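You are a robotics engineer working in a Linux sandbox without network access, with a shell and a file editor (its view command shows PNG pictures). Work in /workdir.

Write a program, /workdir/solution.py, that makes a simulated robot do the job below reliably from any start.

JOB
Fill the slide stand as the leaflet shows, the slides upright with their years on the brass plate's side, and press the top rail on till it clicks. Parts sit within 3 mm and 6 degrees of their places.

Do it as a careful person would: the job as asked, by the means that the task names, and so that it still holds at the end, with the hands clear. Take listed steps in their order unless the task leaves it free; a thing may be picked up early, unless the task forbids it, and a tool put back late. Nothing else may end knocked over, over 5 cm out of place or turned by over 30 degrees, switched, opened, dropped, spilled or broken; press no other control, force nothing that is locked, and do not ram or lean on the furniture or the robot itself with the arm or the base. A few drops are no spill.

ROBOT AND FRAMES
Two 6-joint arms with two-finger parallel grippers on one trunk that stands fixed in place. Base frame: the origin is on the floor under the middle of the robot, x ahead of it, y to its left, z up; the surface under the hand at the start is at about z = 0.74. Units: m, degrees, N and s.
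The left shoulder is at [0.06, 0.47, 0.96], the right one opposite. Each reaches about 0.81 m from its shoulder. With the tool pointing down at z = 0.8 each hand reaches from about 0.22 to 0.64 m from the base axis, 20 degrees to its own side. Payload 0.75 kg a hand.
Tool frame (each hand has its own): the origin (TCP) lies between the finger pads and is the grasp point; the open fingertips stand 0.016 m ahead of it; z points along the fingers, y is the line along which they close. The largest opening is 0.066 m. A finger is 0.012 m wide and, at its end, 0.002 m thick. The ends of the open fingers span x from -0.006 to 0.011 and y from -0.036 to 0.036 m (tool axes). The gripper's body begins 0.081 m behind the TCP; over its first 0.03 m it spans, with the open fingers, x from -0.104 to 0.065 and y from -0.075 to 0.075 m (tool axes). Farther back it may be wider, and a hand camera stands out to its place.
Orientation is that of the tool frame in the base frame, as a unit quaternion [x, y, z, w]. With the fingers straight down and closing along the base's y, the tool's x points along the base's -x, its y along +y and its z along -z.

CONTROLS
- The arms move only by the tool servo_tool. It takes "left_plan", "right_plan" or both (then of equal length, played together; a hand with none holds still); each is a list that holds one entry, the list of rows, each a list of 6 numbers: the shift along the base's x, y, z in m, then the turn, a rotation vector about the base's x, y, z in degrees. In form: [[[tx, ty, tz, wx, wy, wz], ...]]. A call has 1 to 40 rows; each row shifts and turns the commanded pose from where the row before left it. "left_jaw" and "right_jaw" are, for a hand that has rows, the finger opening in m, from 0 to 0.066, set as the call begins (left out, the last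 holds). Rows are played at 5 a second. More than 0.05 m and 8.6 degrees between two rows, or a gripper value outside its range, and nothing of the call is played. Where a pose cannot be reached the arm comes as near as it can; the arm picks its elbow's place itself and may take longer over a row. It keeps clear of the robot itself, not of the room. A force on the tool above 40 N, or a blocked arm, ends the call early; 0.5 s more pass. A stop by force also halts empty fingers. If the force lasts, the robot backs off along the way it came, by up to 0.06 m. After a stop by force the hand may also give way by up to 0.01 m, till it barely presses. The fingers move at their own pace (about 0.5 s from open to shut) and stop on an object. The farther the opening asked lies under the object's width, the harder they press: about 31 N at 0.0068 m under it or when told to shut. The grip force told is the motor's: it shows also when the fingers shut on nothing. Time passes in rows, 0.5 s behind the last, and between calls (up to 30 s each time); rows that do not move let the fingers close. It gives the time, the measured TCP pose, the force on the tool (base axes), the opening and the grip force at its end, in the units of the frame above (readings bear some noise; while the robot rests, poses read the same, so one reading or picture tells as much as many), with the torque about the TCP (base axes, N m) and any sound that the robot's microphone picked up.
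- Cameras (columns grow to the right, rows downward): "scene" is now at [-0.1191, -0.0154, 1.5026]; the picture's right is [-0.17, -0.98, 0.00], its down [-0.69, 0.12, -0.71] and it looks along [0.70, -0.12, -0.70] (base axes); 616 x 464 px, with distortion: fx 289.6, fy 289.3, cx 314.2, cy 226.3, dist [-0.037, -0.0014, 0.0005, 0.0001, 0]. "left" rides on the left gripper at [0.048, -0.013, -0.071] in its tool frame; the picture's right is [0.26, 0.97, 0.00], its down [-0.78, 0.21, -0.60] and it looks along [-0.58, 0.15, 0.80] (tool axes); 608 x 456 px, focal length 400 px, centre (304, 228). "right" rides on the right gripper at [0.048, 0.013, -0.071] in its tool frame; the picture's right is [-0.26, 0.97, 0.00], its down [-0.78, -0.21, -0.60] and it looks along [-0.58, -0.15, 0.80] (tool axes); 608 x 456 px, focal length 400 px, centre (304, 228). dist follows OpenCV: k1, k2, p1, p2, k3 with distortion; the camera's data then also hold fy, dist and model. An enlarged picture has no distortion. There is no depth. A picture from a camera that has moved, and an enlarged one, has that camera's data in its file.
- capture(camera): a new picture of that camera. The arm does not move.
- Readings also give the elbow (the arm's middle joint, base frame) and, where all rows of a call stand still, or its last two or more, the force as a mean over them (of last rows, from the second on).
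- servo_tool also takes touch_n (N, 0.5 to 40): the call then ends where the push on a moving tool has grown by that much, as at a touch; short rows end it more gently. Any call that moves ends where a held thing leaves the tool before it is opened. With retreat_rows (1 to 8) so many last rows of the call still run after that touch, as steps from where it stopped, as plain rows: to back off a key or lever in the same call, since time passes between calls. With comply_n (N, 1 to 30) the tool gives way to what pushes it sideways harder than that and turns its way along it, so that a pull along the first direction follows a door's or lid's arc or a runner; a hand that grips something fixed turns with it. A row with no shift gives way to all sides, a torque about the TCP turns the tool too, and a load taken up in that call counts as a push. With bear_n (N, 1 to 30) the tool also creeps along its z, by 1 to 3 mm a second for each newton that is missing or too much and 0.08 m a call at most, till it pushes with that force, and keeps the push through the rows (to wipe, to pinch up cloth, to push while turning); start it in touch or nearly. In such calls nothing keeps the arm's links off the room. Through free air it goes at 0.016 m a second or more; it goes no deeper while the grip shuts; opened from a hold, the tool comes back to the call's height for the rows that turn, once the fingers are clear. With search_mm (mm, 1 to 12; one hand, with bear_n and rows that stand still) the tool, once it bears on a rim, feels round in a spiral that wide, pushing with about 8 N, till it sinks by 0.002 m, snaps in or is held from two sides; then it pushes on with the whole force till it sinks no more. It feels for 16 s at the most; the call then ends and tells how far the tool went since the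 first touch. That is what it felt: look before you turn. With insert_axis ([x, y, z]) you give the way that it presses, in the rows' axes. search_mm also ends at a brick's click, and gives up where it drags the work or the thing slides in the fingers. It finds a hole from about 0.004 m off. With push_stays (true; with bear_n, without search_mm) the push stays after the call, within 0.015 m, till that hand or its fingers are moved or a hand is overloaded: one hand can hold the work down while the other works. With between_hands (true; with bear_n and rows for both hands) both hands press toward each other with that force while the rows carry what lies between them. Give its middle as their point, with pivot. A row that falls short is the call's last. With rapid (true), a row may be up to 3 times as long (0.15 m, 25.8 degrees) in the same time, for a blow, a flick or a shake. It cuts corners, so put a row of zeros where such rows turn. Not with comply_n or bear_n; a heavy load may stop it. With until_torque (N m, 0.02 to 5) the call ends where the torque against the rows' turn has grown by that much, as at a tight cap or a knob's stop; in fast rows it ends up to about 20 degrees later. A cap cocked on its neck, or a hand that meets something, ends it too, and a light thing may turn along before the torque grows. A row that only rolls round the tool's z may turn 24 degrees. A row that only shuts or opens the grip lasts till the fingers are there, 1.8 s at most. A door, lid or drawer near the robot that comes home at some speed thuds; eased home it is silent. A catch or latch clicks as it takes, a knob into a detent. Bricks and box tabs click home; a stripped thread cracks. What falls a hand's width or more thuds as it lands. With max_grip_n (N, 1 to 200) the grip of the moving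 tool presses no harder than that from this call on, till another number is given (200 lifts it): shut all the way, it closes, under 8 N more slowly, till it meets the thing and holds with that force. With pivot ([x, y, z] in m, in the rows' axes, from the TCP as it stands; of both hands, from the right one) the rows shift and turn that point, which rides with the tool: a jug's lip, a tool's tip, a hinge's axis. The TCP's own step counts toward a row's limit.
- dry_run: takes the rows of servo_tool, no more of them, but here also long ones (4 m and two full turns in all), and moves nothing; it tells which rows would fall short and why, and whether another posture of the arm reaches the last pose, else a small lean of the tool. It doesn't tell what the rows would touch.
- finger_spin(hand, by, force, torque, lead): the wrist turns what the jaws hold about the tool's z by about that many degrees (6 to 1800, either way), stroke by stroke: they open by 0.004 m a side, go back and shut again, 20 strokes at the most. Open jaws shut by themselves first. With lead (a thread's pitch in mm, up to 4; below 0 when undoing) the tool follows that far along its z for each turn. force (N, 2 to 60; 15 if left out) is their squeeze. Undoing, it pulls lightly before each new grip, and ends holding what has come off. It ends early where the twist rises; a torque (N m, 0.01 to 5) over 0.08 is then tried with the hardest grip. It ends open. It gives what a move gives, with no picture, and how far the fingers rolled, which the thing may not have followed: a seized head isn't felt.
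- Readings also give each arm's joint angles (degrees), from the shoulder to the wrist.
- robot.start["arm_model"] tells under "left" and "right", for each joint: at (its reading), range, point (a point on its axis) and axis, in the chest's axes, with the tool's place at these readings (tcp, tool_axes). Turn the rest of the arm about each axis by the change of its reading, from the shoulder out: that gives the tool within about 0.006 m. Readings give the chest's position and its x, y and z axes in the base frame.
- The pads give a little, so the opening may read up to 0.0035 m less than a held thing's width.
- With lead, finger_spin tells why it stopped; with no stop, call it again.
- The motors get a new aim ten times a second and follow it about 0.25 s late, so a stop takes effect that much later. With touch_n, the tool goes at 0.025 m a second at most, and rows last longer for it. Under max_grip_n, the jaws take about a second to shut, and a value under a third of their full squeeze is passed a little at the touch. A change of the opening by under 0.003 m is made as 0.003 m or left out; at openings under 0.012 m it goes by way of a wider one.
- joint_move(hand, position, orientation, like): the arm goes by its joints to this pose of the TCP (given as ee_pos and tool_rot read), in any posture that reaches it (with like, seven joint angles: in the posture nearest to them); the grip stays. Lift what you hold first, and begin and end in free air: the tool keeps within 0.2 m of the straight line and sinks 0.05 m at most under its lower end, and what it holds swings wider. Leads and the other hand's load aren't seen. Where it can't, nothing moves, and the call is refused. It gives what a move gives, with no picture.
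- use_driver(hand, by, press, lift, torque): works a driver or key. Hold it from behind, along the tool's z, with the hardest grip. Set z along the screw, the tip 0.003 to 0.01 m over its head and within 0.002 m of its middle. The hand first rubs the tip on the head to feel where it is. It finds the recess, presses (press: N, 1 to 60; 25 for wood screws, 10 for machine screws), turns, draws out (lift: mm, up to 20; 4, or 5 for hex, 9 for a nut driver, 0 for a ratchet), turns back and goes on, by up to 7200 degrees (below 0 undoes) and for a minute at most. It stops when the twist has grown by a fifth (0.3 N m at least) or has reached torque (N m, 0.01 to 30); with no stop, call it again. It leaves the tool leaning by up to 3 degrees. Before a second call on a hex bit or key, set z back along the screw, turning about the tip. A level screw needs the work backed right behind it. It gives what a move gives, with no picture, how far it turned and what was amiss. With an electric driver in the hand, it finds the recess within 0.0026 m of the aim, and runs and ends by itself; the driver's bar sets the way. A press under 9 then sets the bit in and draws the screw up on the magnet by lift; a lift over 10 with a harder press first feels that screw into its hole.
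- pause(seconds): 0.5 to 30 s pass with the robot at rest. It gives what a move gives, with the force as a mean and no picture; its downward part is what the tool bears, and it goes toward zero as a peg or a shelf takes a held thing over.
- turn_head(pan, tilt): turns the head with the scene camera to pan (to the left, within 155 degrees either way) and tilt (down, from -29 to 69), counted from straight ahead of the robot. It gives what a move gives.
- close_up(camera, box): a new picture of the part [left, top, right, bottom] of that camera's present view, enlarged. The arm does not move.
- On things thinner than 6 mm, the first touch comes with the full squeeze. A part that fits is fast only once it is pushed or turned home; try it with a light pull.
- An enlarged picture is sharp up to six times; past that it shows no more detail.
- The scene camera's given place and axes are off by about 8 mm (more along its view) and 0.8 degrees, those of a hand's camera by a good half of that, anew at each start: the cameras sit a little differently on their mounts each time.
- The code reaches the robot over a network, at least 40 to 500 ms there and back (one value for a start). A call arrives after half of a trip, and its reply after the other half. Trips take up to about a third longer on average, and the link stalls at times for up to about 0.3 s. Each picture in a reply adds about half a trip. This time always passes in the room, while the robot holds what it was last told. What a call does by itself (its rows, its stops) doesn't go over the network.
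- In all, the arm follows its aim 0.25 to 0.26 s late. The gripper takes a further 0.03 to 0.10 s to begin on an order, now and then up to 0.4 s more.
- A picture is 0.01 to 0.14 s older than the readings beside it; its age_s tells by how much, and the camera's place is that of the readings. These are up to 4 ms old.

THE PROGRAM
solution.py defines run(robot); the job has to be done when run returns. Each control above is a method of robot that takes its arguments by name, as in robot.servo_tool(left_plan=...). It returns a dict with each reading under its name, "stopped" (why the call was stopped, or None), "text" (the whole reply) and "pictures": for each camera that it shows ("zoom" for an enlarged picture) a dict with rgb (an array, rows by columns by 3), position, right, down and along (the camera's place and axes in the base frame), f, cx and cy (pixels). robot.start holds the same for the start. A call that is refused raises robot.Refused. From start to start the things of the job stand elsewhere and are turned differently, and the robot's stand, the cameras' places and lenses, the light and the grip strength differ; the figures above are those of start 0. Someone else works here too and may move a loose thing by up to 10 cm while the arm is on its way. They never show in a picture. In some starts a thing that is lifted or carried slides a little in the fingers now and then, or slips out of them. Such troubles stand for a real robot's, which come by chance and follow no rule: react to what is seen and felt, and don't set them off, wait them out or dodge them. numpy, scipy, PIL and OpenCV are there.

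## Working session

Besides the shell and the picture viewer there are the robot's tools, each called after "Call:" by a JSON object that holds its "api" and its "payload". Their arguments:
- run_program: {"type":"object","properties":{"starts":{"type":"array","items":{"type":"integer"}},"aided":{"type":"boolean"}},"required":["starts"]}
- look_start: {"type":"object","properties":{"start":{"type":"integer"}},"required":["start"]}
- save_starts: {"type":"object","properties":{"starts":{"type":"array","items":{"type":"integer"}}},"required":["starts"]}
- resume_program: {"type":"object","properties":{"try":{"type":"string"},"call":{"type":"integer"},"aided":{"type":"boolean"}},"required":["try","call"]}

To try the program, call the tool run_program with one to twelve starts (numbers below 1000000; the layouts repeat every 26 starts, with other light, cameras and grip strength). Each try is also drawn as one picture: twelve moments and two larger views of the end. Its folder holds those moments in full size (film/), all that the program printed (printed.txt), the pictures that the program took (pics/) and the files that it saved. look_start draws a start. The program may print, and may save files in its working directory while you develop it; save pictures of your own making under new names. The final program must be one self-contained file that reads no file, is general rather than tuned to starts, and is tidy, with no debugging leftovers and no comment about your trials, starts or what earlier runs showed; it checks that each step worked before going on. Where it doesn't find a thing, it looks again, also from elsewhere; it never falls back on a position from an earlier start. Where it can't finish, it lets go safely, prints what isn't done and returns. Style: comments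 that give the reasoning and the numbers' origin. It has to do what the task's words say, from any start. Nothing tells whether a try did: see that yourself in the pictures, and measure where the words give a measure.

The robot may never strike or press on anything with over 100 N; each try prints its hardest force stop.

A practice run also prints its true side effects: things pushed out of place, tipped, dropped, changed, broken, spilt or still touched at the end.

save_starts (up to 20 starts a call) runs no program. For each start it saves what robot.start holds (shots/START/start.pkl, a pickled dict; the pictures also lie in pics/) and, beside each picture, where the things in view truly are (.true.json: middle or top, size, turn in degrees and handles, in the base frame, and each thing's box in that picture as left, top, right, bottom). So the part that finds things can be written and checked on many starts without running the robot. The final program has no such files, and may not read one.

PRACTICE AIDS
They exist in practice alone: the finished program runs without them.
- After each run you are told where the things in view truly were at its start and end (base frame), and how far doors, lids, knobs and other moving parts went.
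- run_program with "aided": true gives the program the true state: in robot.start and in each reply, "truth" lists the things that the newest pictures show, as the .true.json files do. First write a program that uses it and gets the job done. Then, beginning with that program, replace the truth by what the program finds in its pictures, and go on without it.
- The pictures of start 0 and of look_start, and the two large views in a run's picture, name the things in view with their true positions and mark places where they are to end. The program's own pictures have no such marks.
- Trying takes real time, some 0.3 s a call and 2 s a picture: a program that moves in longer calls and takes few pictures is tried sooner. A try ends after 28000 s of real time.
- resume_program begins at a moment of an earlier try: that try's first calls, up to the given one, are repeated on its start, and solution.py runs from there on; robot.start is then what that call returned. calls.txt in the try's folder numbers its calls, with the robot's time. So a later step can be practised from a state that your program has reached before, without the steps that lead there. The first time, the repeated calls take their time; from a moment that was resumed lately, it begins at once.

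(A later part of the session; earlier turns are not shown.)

Call:
{"api": "run_program", "payload": {"starts": [0,8], "aided": true}}

```text
start 0: the program ran to its end; ended at 4 s after 10 calls; force stops 0; side effects: none; picture: runs/004_start0/film.png
truly, at the start (base frame, m): slide stand middle [0.588, -0.123, 0.806], turned -40.0 degrees; red framed slide middle [0.524, -0.38, 0.773], turned -111.0 degrees; yellow framed slide middle [0.466, 0.135, 0.773], turned -123.0 degrees; blue framed slide middle [0.428, 0.205, 0.773], turned -123.0 degrees; green framed slide middle [0.603, -0.37, 0.773], turned -111.0 degrees; white framed slide middle [0.552, -0.309, 0.773], turned -111.0 degrees; purple framed slide middle [0.387, 0.141, 0.773], turned -123.0 degrees; top rail middle [0.351, -0.113, 0.749], turned 37.0 degrees; slide holder middle [0.437, 0.154, 0.749], turned -123.0 degrees
truly, at the end (base frame, m): slide stand middle [0.588, -0.123, 0.806], turned -40.0 degrees; red framed slide middle [0.524, -0.38, 0.773], turned -111.0 degrees; yellow framed slide middle [0.466, 0.135, 0.773], turned -123.0 degrees; blue framed slide middle [0.428, 0.205, 0.773], turned -123.0 degrees; green framed slide middle [0.603, -0.37, 0.773], turned -111.0 degrees; white framed slide middle [0.552, -0.309, 0.773], turned -111.0 degrees; purple framed slide middle [0.387, 0.141, 0.773], turned -123.0 degrees; top rail middle [0.351, -0.113, 0.749], turned 37.0 degrees; slide holder middle [0.571, -0.357, 0.749], turned -111.0 degrees; slide holder middle [0.437, 0.154, 0.749], turned -123.0 degrees
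135, 0.773], 'size': [0.05, 0.003, 0.05], 'yaw': -123.0, 'tilt': 0, 'foot_top_z': [0.748, 0.798]}, {'name': 'blue framed slide', 'centre': [0.428, 0.205, 0.773], 'size': [0.05, 0.003, 0.05], 'yaw': -123.0, 'tilt': 0, 'foot_top_z': [0.748, 0.798]}, {'name': 'green framed slide', 'centre': [0.603, -0.37, 0.773], 'size': [0.05, 0.003, 0.05], 'yaw': -111.0, 'tilt': 0, 'foot_top_z': [0.748, 0.798]}, {'name': 'white framed slide', 'centre': [0.552, -0.309, 0.773], 'size': [0.05, 0.003, 0.05], 'yaw': -111.0, 'tilt': 0, 'foot_top_z': [0.748, 0.798]}, {'name': 'purple framed slide', 'centre': [0.387, 0.141, 0.773], 'size': [0.05, 0.003, 0.05], 'yaw': -123.0, 'tilt': 0, 'foot_top_z': [0.748, 0.798]}, {'name': 'top rail', 'centre': [0.351, -0.113, 0.749], 'size': [0.2, 0.021, 0.019], 'yaw': 37.0, 'tilt': 0, 'foot_top_z': [0.74, 0.759]}, {'name': 'slide holder', 'centre': [0.437, 0.154, 0.749], 'size': [0.144, 0.12, 0.018], 'yaw': -123.0, 'tilt': 0, 'foot_top_z': [0.74, 0.758]}]
time_s: 2.6
left_ee_pos: [0.3016, 0.4181, 1.0533]
left_tool_rot: [0.002, 1.0, -0.001, -0.004]
left_force: [9.1, -2.3, 3.4]
left_wrist_torque: [0.01, -0.25, -0.02]
left_width: 0.0661
left_finger_force: 0.1
left_joint angles: [12.0, -20.9, 0.0, 112.5, 0.2, 88.8, 11.7]
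left_elbow: [0.01, 0.481, 1.262]
right_ee_pos: [0.3002, -0.4193, 1.0517]
right_tool_rot: [-0.001, 1.0, -0.002, -0.008]
right_force: [9.5, 2.0, 4.8]
right_wrist_torque: [-0.19, 0.3, -0.01]
right_width: 0.0661
right_finger_force: 0.0
right_joint angles: [11.9, -20.8, 0.0, 112.7, 0.0, 89.1, 11.7]
right_elbow: [0.0101, -0.4801, 1.2622]
left joints allow a turn about the tool's z of: [180.0, -160.0]
right joints allow a turn about the tool's z of: [160.0, -180.0]
chest position: [-0.0001, 0.0001, 0.9601]
chest axes: [[1.0, 0.0, 0.0], [0.0, 1.0, 0.0], [0.0, 0.0, 1.0]]
head pan, tilt: [-9.9, 44.4]
dict_keys(['stopped', 'text', 'time_s', 'left_ee_pos', 'left_tool_rot', 'left_force', 'left_wrist_torque', 'left_width', 'left_finger_force', 'left_joint angles', 'left_elbow', 'right_ee_pos', 'right_tool_rot', 'right_force', 'right_wrist_torque', 'right_width', 'right_finger_force', 'right_joint angles', 'right_elbow', "left joints allow a turn about the tool's z of", "right joints allow a turn about the tool's z of", 'chest position', 'chest axes', 'head pan, tilt', 'truth', 'pictures'])
dict_keys([])
taken
6.03 times; it has an f, cx and cy of its own
6.00 times; it has an f, cx and cy of its own
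5.94 times; it has an f, cx and cy of its own

start 8: the program ran to its end; ended at 5 s after 11 calls; force stops 0; side effects: none; picture: runs/004_start8/film.png
truly, at the start (base frame, m): slide stand middle [0.575, 0.033, 0.806], turned 87.0 degrees; red framed slide middle [0.476, -0.296, 0.773], turned -112.0 degrees; yellow framed slide middle [0.569, 0.28, 0.773], turned -84.0 degrees; blue framed slide middle [0.496, 0.311, 0.773], turned -84.0 degrees; green framed slide middle [0.555, -0.287, 0.773], turned -112.0 degrees; white framed slide middle [0.505, -0.226, 0.773], turned -112.0 degrees; purple framed slide middle [0.503, 0.235, 0.773], turned -84.0 degrees; top rail middle [0.363, -0.028, 0.749], turned -51.0 degrees; slide holder middle [0.534, 0.277, 0.749], turned -84.0 degrees; slide holder middle [0.523, -0.274, 0.749], turned -112.0 degrees
truly, at the end (base frame, m): slide stand middle [0.575, 0.033, 0.806], turned 87.0 degrees; red framed slide middle [0.476, -0.296, 0.773], turned -112.0 degrees; yellow framed slide middle [0.569, 0.28, 0.773], turned -84.0 degrees; blue framed slide middle [0.496, 0.311, 0.773], turned -84.0 degrees; green framed slide middle [0.555, -0.287, 0.773], turned -112.0 degrees; white framed slide middle [0.505, -0.226, 0.773], turned -112.0 degrees; purple framed slide middle [0.503, 0.235, 0.773], turned -84.0 degrees; top rail middle [0.363, -0.028, 0.749], turned -51.0 degrees; slide holder middle [0.523, -0.274, 0.749], turned -112.0 degrees; slide holder middle [0.534, 0.277, 0.749], turned -84.0 degrees
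05], 'yaw': -84.0, 'tilt': 0, 'foot_top_z': [0.748, 0.798]}, {'name': 'green framed slide', 'centre': [0.555, -0.287, 0.773], 'size': [0.05, 0.003, 0.05], 'yaw': -112.0, 'tilt': 0, 'foot_top_z': [0.748, 0.798]}, {'name': 'white framed slide', 'centre': [0.505, -0.226, 0.773], 'size': [0.05, 0.003, 0.05], 'yaw': -112.0, 'tilt': 0, 'foot_top_z': [0.748, 0.798]}, {'name': 'purple framed slide', 'centre': [0.503, 0.235, 0.773], 'size': [0.05, 0.003, 0.05], 'yaw': -84.0, 'tilt': 0, 'foot_top_z': [0.748, 0.798]}, {'name': 'top rail', 'centre': [0.363, -0.028, 0.749], 'size': [0.2, 0.021, 0.019], 'yaw': -51.0, 'tilt': 0, 'foot_top_z': [0.74, 0.759]}, {'name': 'slide holder', 'centre': [0.534, 0.277, 0.749], 'size': [0.144, 0.12, 0.018], 'yaw': -84.0, 'tilt': 0, 'foot_top_z': [0.74, 0.758]}, {'name': 'slide holder', 'centre': [0.523, -0.274, 0.749], 'size': [0.144, 0.12, 0.018], 'yaw': -112.0, 'tilt': 0, 'foot_top_z': [0.74, 0.758]}]
time_s: 2.6
left_ee_pos: [0.302, 0.4199, 1.0531]
left_tool_rot: [0.002, 1.0, -0.001, -0.006]
left_force: [9.5, -2.6, 2.6]
left_wrist_torque: [-0.05, -0.29, 0.0]
left_width: 0.0659
left_finger_force: 0.1
left_joint angles: [11.5, -20.7, 0.0, 112.4, 0.3, 89.1, 11.3]
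left_elbow: [0.0111, 0.48, 1.2621]
right_ee_pos: [0.3022, -0.4172, 1.0552]
right_tool_rot: [-0.002, 1.0, 0.004, -0.004]
right_force: [8.9, 1.6, 1.9]
right_wrist_torque: [0.17, -0.23, -0.02]
right_width: 0.0659
right_finger_force: 0.0
right_joint angles: [11.9, -20.7, 0.0, 112.0, 0.5, 89.2, 11.6]
right_elbow: [0.011, -0.4802, 1.2619]
left joints allow a turn about the tool's z of: [180.0, -160.0]
right joints allow a turn about the tool's z of: [160.0, -180.0]
chest position: [-0.0001, -0.0, 0.9599]
chest axes: [[1.0, 0.0, 0.0], [0.0, 1.0, 0.0], [0.0, 0.0, 1.0]]
head pan, tilt: [2.3, 48.3]
dict_keys(['stopped', 'text', 'time_s', 'left_ee_pos', 'left_tool_rot', 'left_force', 'left_wrist_torque', 'left_width', 'left_finger_force', 'left_joint angles', 'left_elbow', 'right_ee_pos', 'right_tool_rot', 'right_force', 'right_wrist_torque', 'right_width', 'right_finger_force', 'right_joint angles', 'right_elbow', "left joints allow a turn about the tool's z of", "right joints allow a turn about the tool's z of", 'chest position', 'chest axes', 'head pan, tilt', 'truth', 'pictures'])
dict_keys([])
taken
6.02 times; it has an f, cx and cy of its own
6.01 times; it has an f, cx and cy of its own
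5.98 times; it has an f, cx and cy of its own
5.96 times; it has an f, cx and cy of its own
```

```bash
cd /workdir; ls -R runs/004_start0; cat runs/004_start0/calls.txt; python3 -c "
from PIL import Image
import glob
for r in ['004_start0','004_start8']:
    fs=sorted(glob.glob(f'runs/{r}/pics/*zoom*.png'))
    W=Image.new('RGB',(616*3,464*3))
    for i,f in enumerate(fs):
        W.paste(Image.open(f),((i%3)*616,(i//3)*464))
    W.save(f'pics/z{r}.png')
"
```

```text
runs/004_start0:
calls.txt
film
film.png
pics
printed.txt
solution.py

runs/004_start0/film:
00_0s.png
01_0s.png
02_0s.png
03_3s.png
04_3s.png
05_3s.png
06_3s.png
07_3s.png
08_3s.png
09_4s.png
10_4s.png
11_4s.png

runs/004_start0/pics:
000_left.json
000_left.png
000_right.json
000_right.png
000_scene.json
000_scene.png
002_scene.json
002_scene.png
003_zoom.json
003_zoom.png
004_zoom.json
004_zoom.png
005_zoom.json
005_zoom.png
006_zoom.json
006_zoom.png
007_zoom.json
007_zoom.png
008_zoom.json
008_zoom.png
009_zoom.json
009_zoom.png
010_zoom.json
010_zoom.png
1 2.6 s servo_tool
2 2.8 s capture
3 2.9 s close_up
4 3.1 s close_up
5 3.3 s close_up
6 3.5 s close_up
7 3.7 s close_up
8 3.9 s close_up
9 4.1 s close_up
10 4.3 s close_up
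```

View /workdir/pics/z004_start0.png

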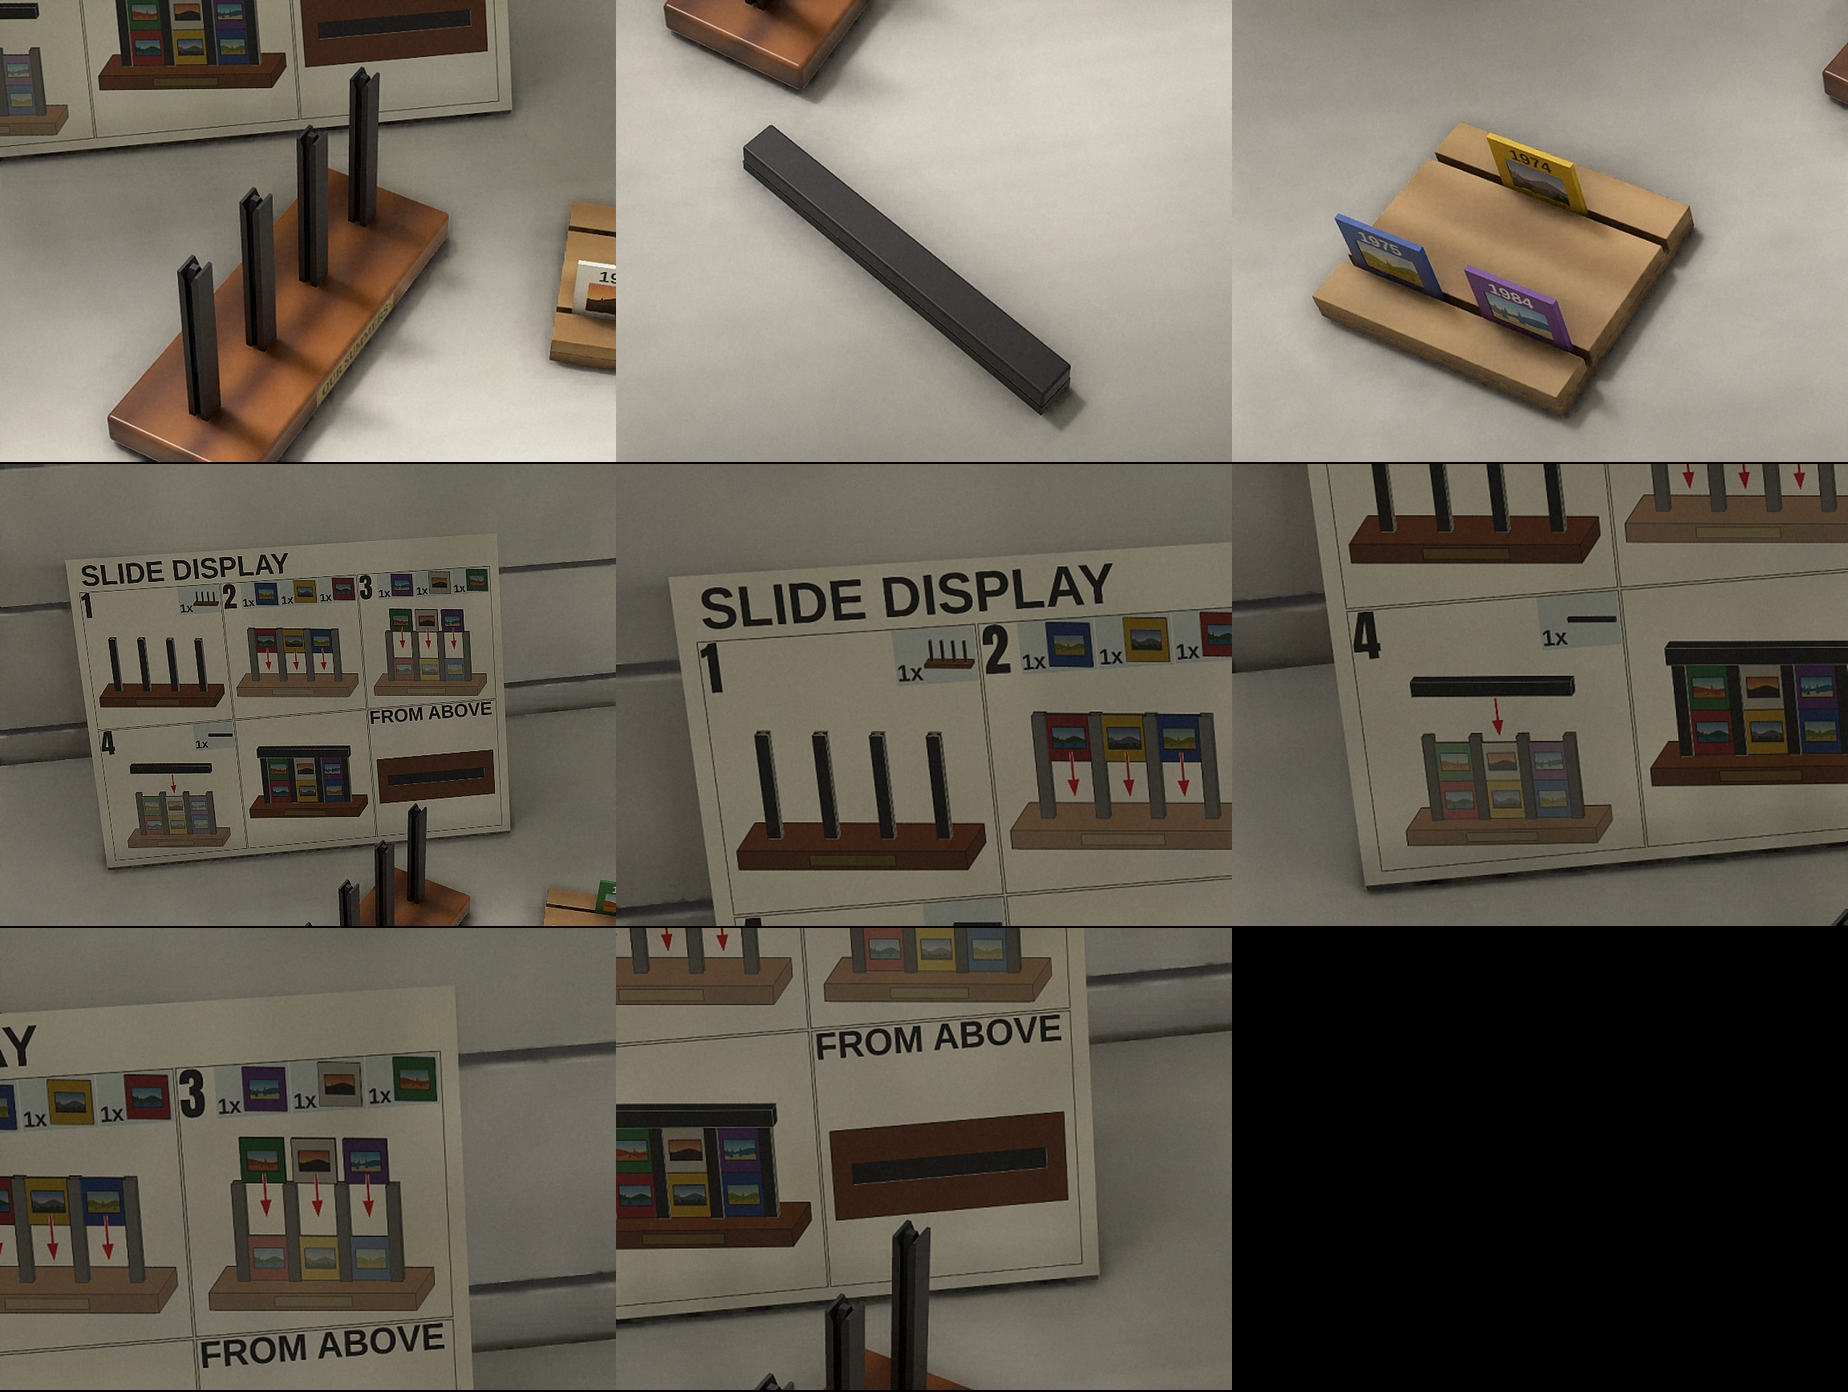

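View /workdir/runs/004_start8/film.png

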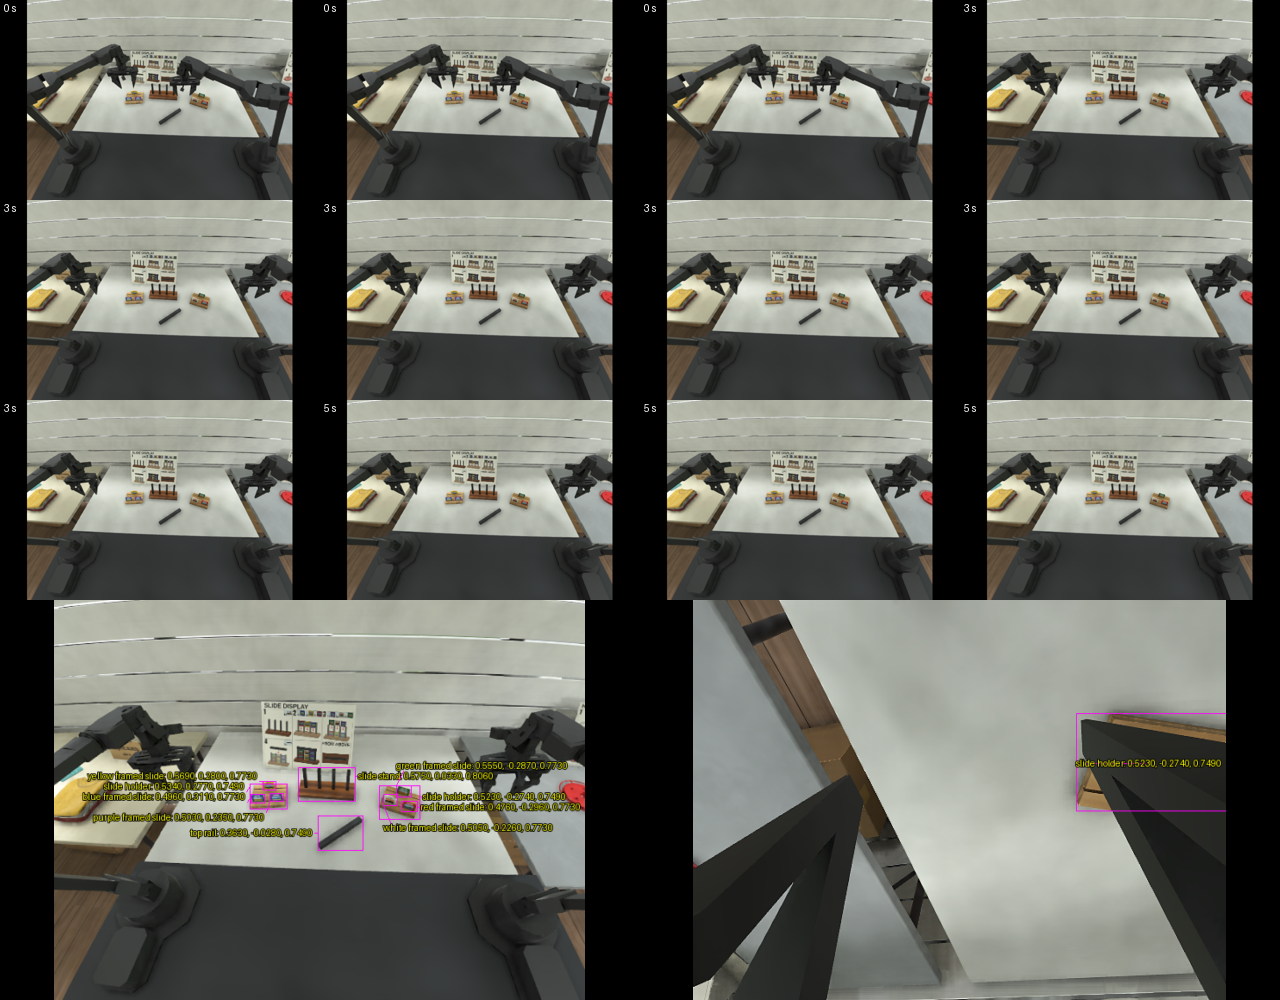

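View /workdir/pics/z004_start8.png

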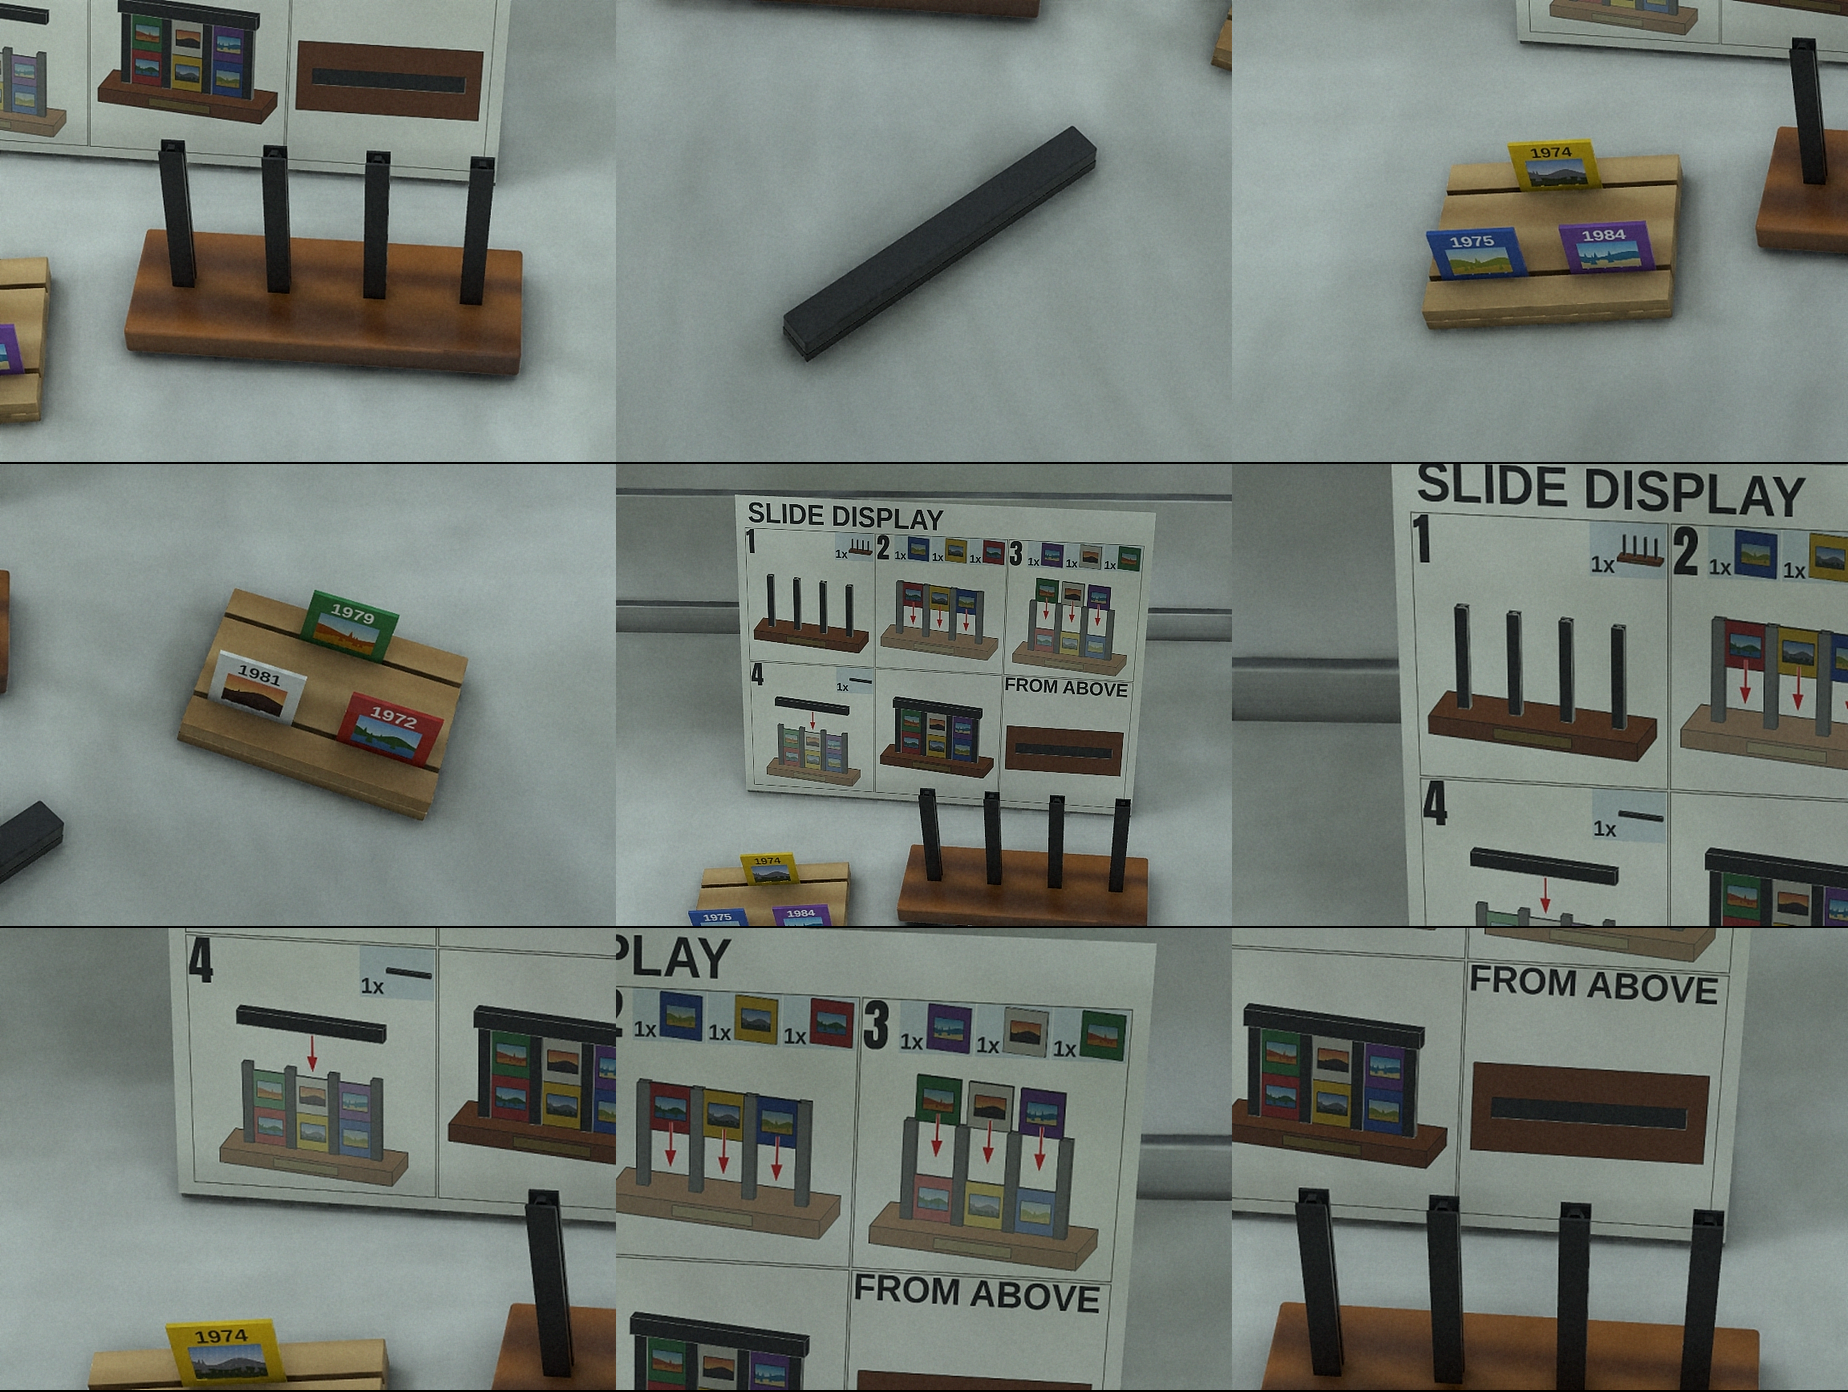

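```bash
cd /workdir; cat runs/004_start0/pics/003_zoom.json; echo; cat runs/004_start0/pics/002_scene.json; python3 -c "
from PIL import Image
import numpy as np
W=Image.new('RGB',(6*320,5*280))
for s in range(26):
    im=Image.open(f'/workdir/shots/{s}/pics/000_scene.png').crop((220,90,420,265)).resize((320,280),Image.LANCZOS)
    W.paste(im,((s%6)*320,(s//6)*280))
W.save('/workdir/pics/leaf.png')
"
```

```text
{"position": [-0.1191, -0.0154, 1.5026], "right": [-0.1725, -0.985, 0.0], "down": [-0.6896, 0.1208, -0.7141], "along": [0.7034, -0.1232, -0.7001], "f": 1745.3, "cx": 339.3, "cy": 238.6, "age_s": 0.037}
{"position": [-0.1191, -0.0154, 1.5026], "right": [-0.1725, -0.985, 0.0], "down": [-0.6896, 0.1208, -0.7141], "along": [0.7034, -0.1232, -0.7001], "f": 289.6, "cx": 314.2, "cy": 226.3, "fy": 289.3, "dist": [-0.037, -0.0014, 0.0005, 0.0001, 0], "model": "radial", "age_s": 0.043}
```

View /workdir/pics/leaf.png

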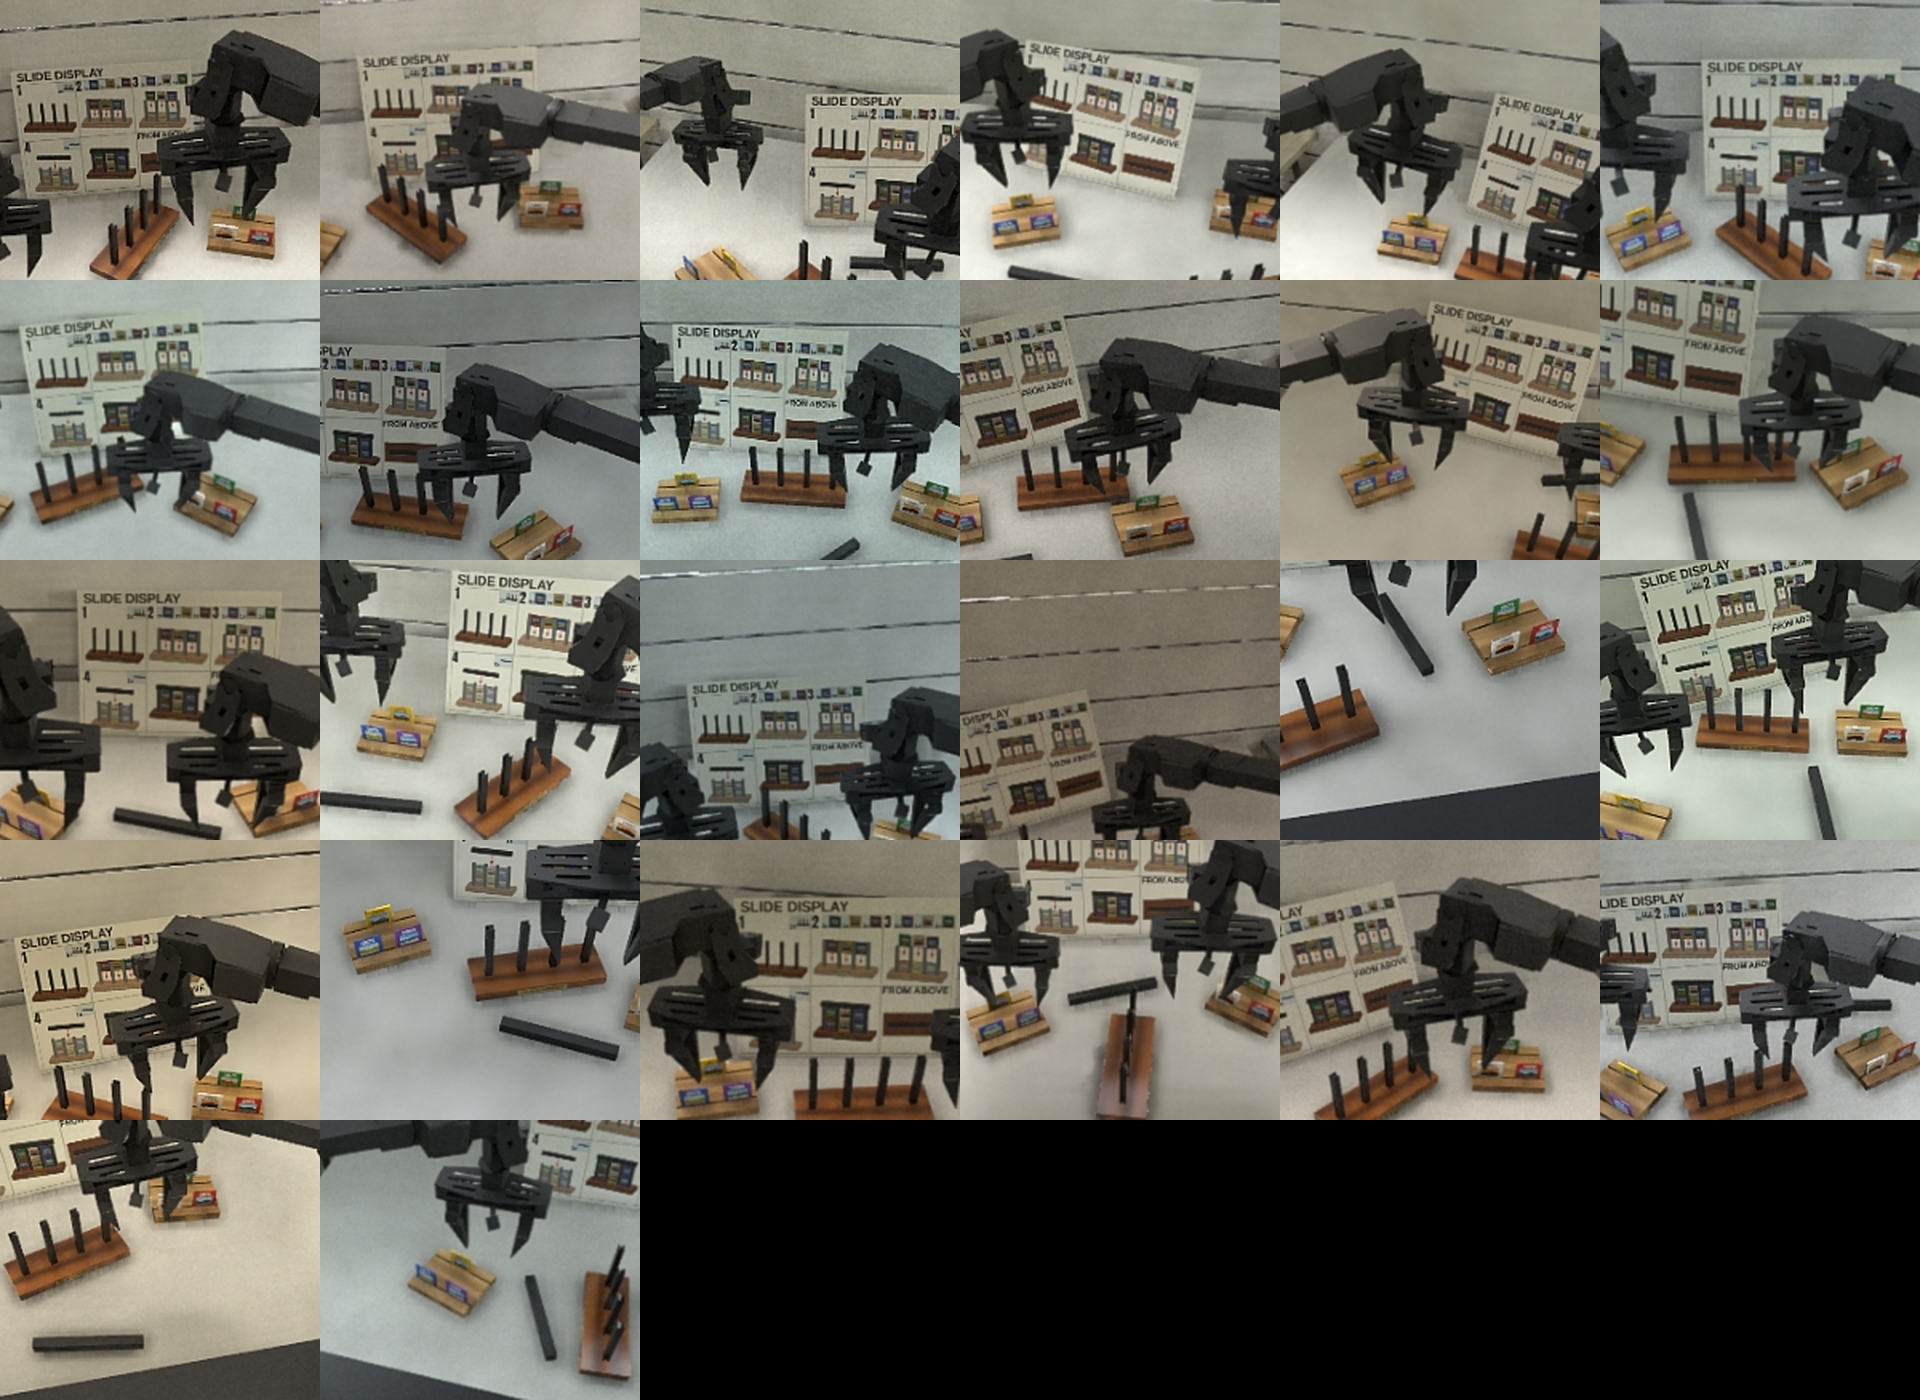

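```bash
mkdir -p /workdir/dev; cd /workdir/dev; cat > layouts.py <<'EOF'
import json, numpy as np
def layout(s):
    T={}
    for c in ['scene','left','right']:
        for t in json.load(open(f'/workdir/shots/{s%26}/pics/000_{c}.true.json'))['things']:
            n=t['name']
            if 'framed' in n: n=n.split()[0]
            elif n=='slide stand': n='stand'
            elif n=='top rail': n='rail'
            else: continue
            T[n]=(np.array(t['centre']),t['yaw'])
    for h,(a,b,c) in dict(HL=('yellow','blue','purple'),HR=('green','white','red')).items():
        p=(T[a][0]+(T[b][0]+T[c][0])/2)/2; p[2]=0.749
        T[h]=(p,T[a][1])
    return T
EOF
python3 -c "
from layouts import *
SH={'L':np.array([.06,.47]),'R':np.array([.06,-.47])}
for s in range(26):
    T=layout(s)
    d=lambda a,n: np.linalg.norm(T[n][0][:2]-SH[a])
    print(s,'stand',T['stand'][0][:2],T['stand'][1],'L %.2f R %.2f'%(d('L','stand'),d('R','stand')),'| rail L %.2f R %.2f'%(d('L','rail'),d('R','rail')),'| left',' '.join('%.3f'%d('L',n) for n in ['yellow','blue','purple']),'| right',' '.join('%.3f'%d('R',n) for n in ['green','white','red']))
"
python3 - <<'EOF'
import sys; sys.path.insert(0,'/workdir/dev')
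from layouts import *
import cv2
W=np.full((4*330,7*280,3),255,np.uint8)
for s in range(26):
    T=layout(s); ox,oy=(s%7)*280,(s//7)*330
    def px(p): return (int(ox+140-p[1]*270),int(oy+300-p[0]*330*0.82))
    for n,sz,col in [('stand',(.24,.09),(40,60,160)),('rail',(.2,.021),(0,0,0)),('HL',(.144,.12),(90,170,220)),('HR',(.144,.12),(90,170,220))]:
        c,y=T[n]; y=np.radians(y); R=np.array([[np.cos(y),-np.sin(y)],[np.sin(y),np.cos(y)]])
        P=[px(c[:2]+R@(np.array(sz)*k/2)) for k in np.array([(1,1),(1,-1),(-1,-1),(-1,1)])]
        cv2.fillPoly(W,[np.array(P)],col)
        if n=='stand': cv2.line(W,P[1],P[2],(0,220,255),2)
    for sy in (.47,-.47):
        pts=[px((.06+.58*np.cos(a),sy+.58*np.sin(a))) for a in np.linspace(0,-np.sign(sy)*np.pi/2,30)]
        cv2.polylines(W,[np.array(pts)],False,(0,150,0),1)
    cv2.putText(W,str(s),(ox+5,oy+80),0,0.7,(0,0,0),2)
cv2.imwrite('/workdir/pics/layouts.png',W)
EOF
```

```text
0 stand [ 0.588 -0.123] -40.0 L 0.79 R 0.63 | rail L 0.65 R 0.46 | left 0.526 0.453 0.464 | right 0.552 0.518 0.473
1 stand [ 0.542 -0.006] 40.0 L 0.68 R 0.67 | rail L 0.44 R 0.68 | left 0.556 0.489 0.487 | right 0.538 0.497 0.457
2 stand [0.428 0.104] -118.0 L 0.52 R 0.68 | rail L 0.70 R 0.70 | left 0.418 0.362 0.341 | right 0.505 0.487 0.428
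3 stand [ 0.356 -0.142] 109.0 L 0.68 R 0.44 | rail L 0.41 R 0.74 | left 0.519 0.440 0.491 | right 0.645 0.612 0.565
4 stand [0.553 0.074] -93.0 L 0.63 R 0.73 | rail L 0.45 R 0.73 | left 0.590 0.511 0.539 | right 0.635 0.597 0.555
5 stand [ 0.549 -0.02 ] 46.0 L 0.69 R 0.66 | rail L 0.42 R 0.74 | left 0.595 0.523 0.588 | right 0.520 0.490 0.441
6 stand [0.576 0.092] -68.0 L 0.64 R 0.76 | rail L 0.53 R 0.54 | left 0.524 0.464 0.450 | right 0.556 0.566 0.493
7 stand [0.576 0.053] -107.0 L 0.66 R 0.73 | rail L 0.45 R 0.72 | left 0.537 0.473 0.464 | right 0.525 0.458 0.454
8 stand [0.575 0.033] 87.0 L 0.68 R 0.72 | rail L 0.58 R 0.54 | left 0.543 0.464 0.501 | right 0.528 0.508 0.451
9 stand [ 0.565 -0.099] 85.0 L 0.76 R 0.63 | rail L 0.50 R 0.67 | left 0.583 0.504 0.549 | right 0.467 0.429 0.387
10 stand [ 0.381 -0.19 ] 83.0 L 0.73 R 0.43 | rail L 0.90 R 0.62 | left 0.532 0.464 0.533 | right 0.531 0.484 0.452
11 stand [0.523 0.033] -89.0 L 0.64 R 0.68 | rail L 0.48 R 0.63 | left 0.561 0.498 0.488 | right 0.547 0.480 0.478
12 stand [0.379 0.036] 85.0 L 0.54 R 0.60 | rail L 0.70 R 0.66 | left 0.595 0.531 0.524 | right 0.629 0.564 0.557
13 stand [0.481 0.009] -39.0 L 0.62 R 0.64 | rail L 0.40 R 0.83 | left 0.604 0.527 0.550 | right 0.446 0.439 0.374
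14 stand [ 0.584 -0.13 ] 34.0 L 0.80 R 0.62 | rail L 0.76 R 0.40 | left 0.571 0.504 0.573 | right 0.529 0.509 0.453
15 stand [ 0.529 -0.017] 32.0 L 0.68 R 0.65 | rail L 0.82 R 0.44 | left 0.541 0.475 0.471 | right 0.581 0.523 0.505
16 stand [0.359 0.105] 105.0 L 0.47 R 0.65 | rail L 0.75 R 0.62 | left 0.661 0.589 0.594 | right 0.525 0.464 0.452
17 stand [ 0.579 -0.148] -105.0 L 0.81 R 0.61 | rail L 0.77 R 0.38 | left 0.504 0.426 0.451 | right 0.509 0.462 0.430
18 stand [ 0.518 -0.074] 57.0 L 0.71 R 0.61 | rail L 0.58 R 0.54 | left 0.633 0.560 0.571 | right 0.503 0.474 0.425
19 stand [ 0.533 -0.106] -79.0 L 0.75 R 0.60 | rail L 0.69 R 0.47 | left 0.649 0.573 0.633 | right 0.429 0.406 0.352
20 stand [ 0.539 -0.001] -78.0 L 0.67 R 0.67 | rail L 0.71 R 0.49 | left 0.551 0.473 0.526 | right 0.592 0.541 0.515
21 stand [ 0.401 -0.015] -7.0 L 0.59 R 0.57 | rail L 0.71 R 0.72 | left 0.534 0.461 0.525 | right 0.561 0.554 0.489
22 stand [ 0.565 -0.107] -61.0 L 0.77 R 0.62 | rail L 0.63 R 0.49 | left 0.596 0.517 0.558 | right 0.562 0.519 0.484
23 stand [ 0.427 -0.034] -74.0 L 0.62 R 0.57 | rail L 0.99 R 0.64 | left 0.502 0.437 0.432 | right 0.503 0.431 0.438
24 stand [0.491 0.012] -73.0 L 0.63 R 0.65 | rail L 0.53 R 0.52 | left 0.591 0.516 0.530 | right 0.630 0.585 0.551
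25 stand [ 0.42  -0.088] -175.0 L 0.66 R 0.52 | rail L 0.55 R 0.62 | left 0.487 0.412 0.428 | right 0.534 0.515 0.458
```

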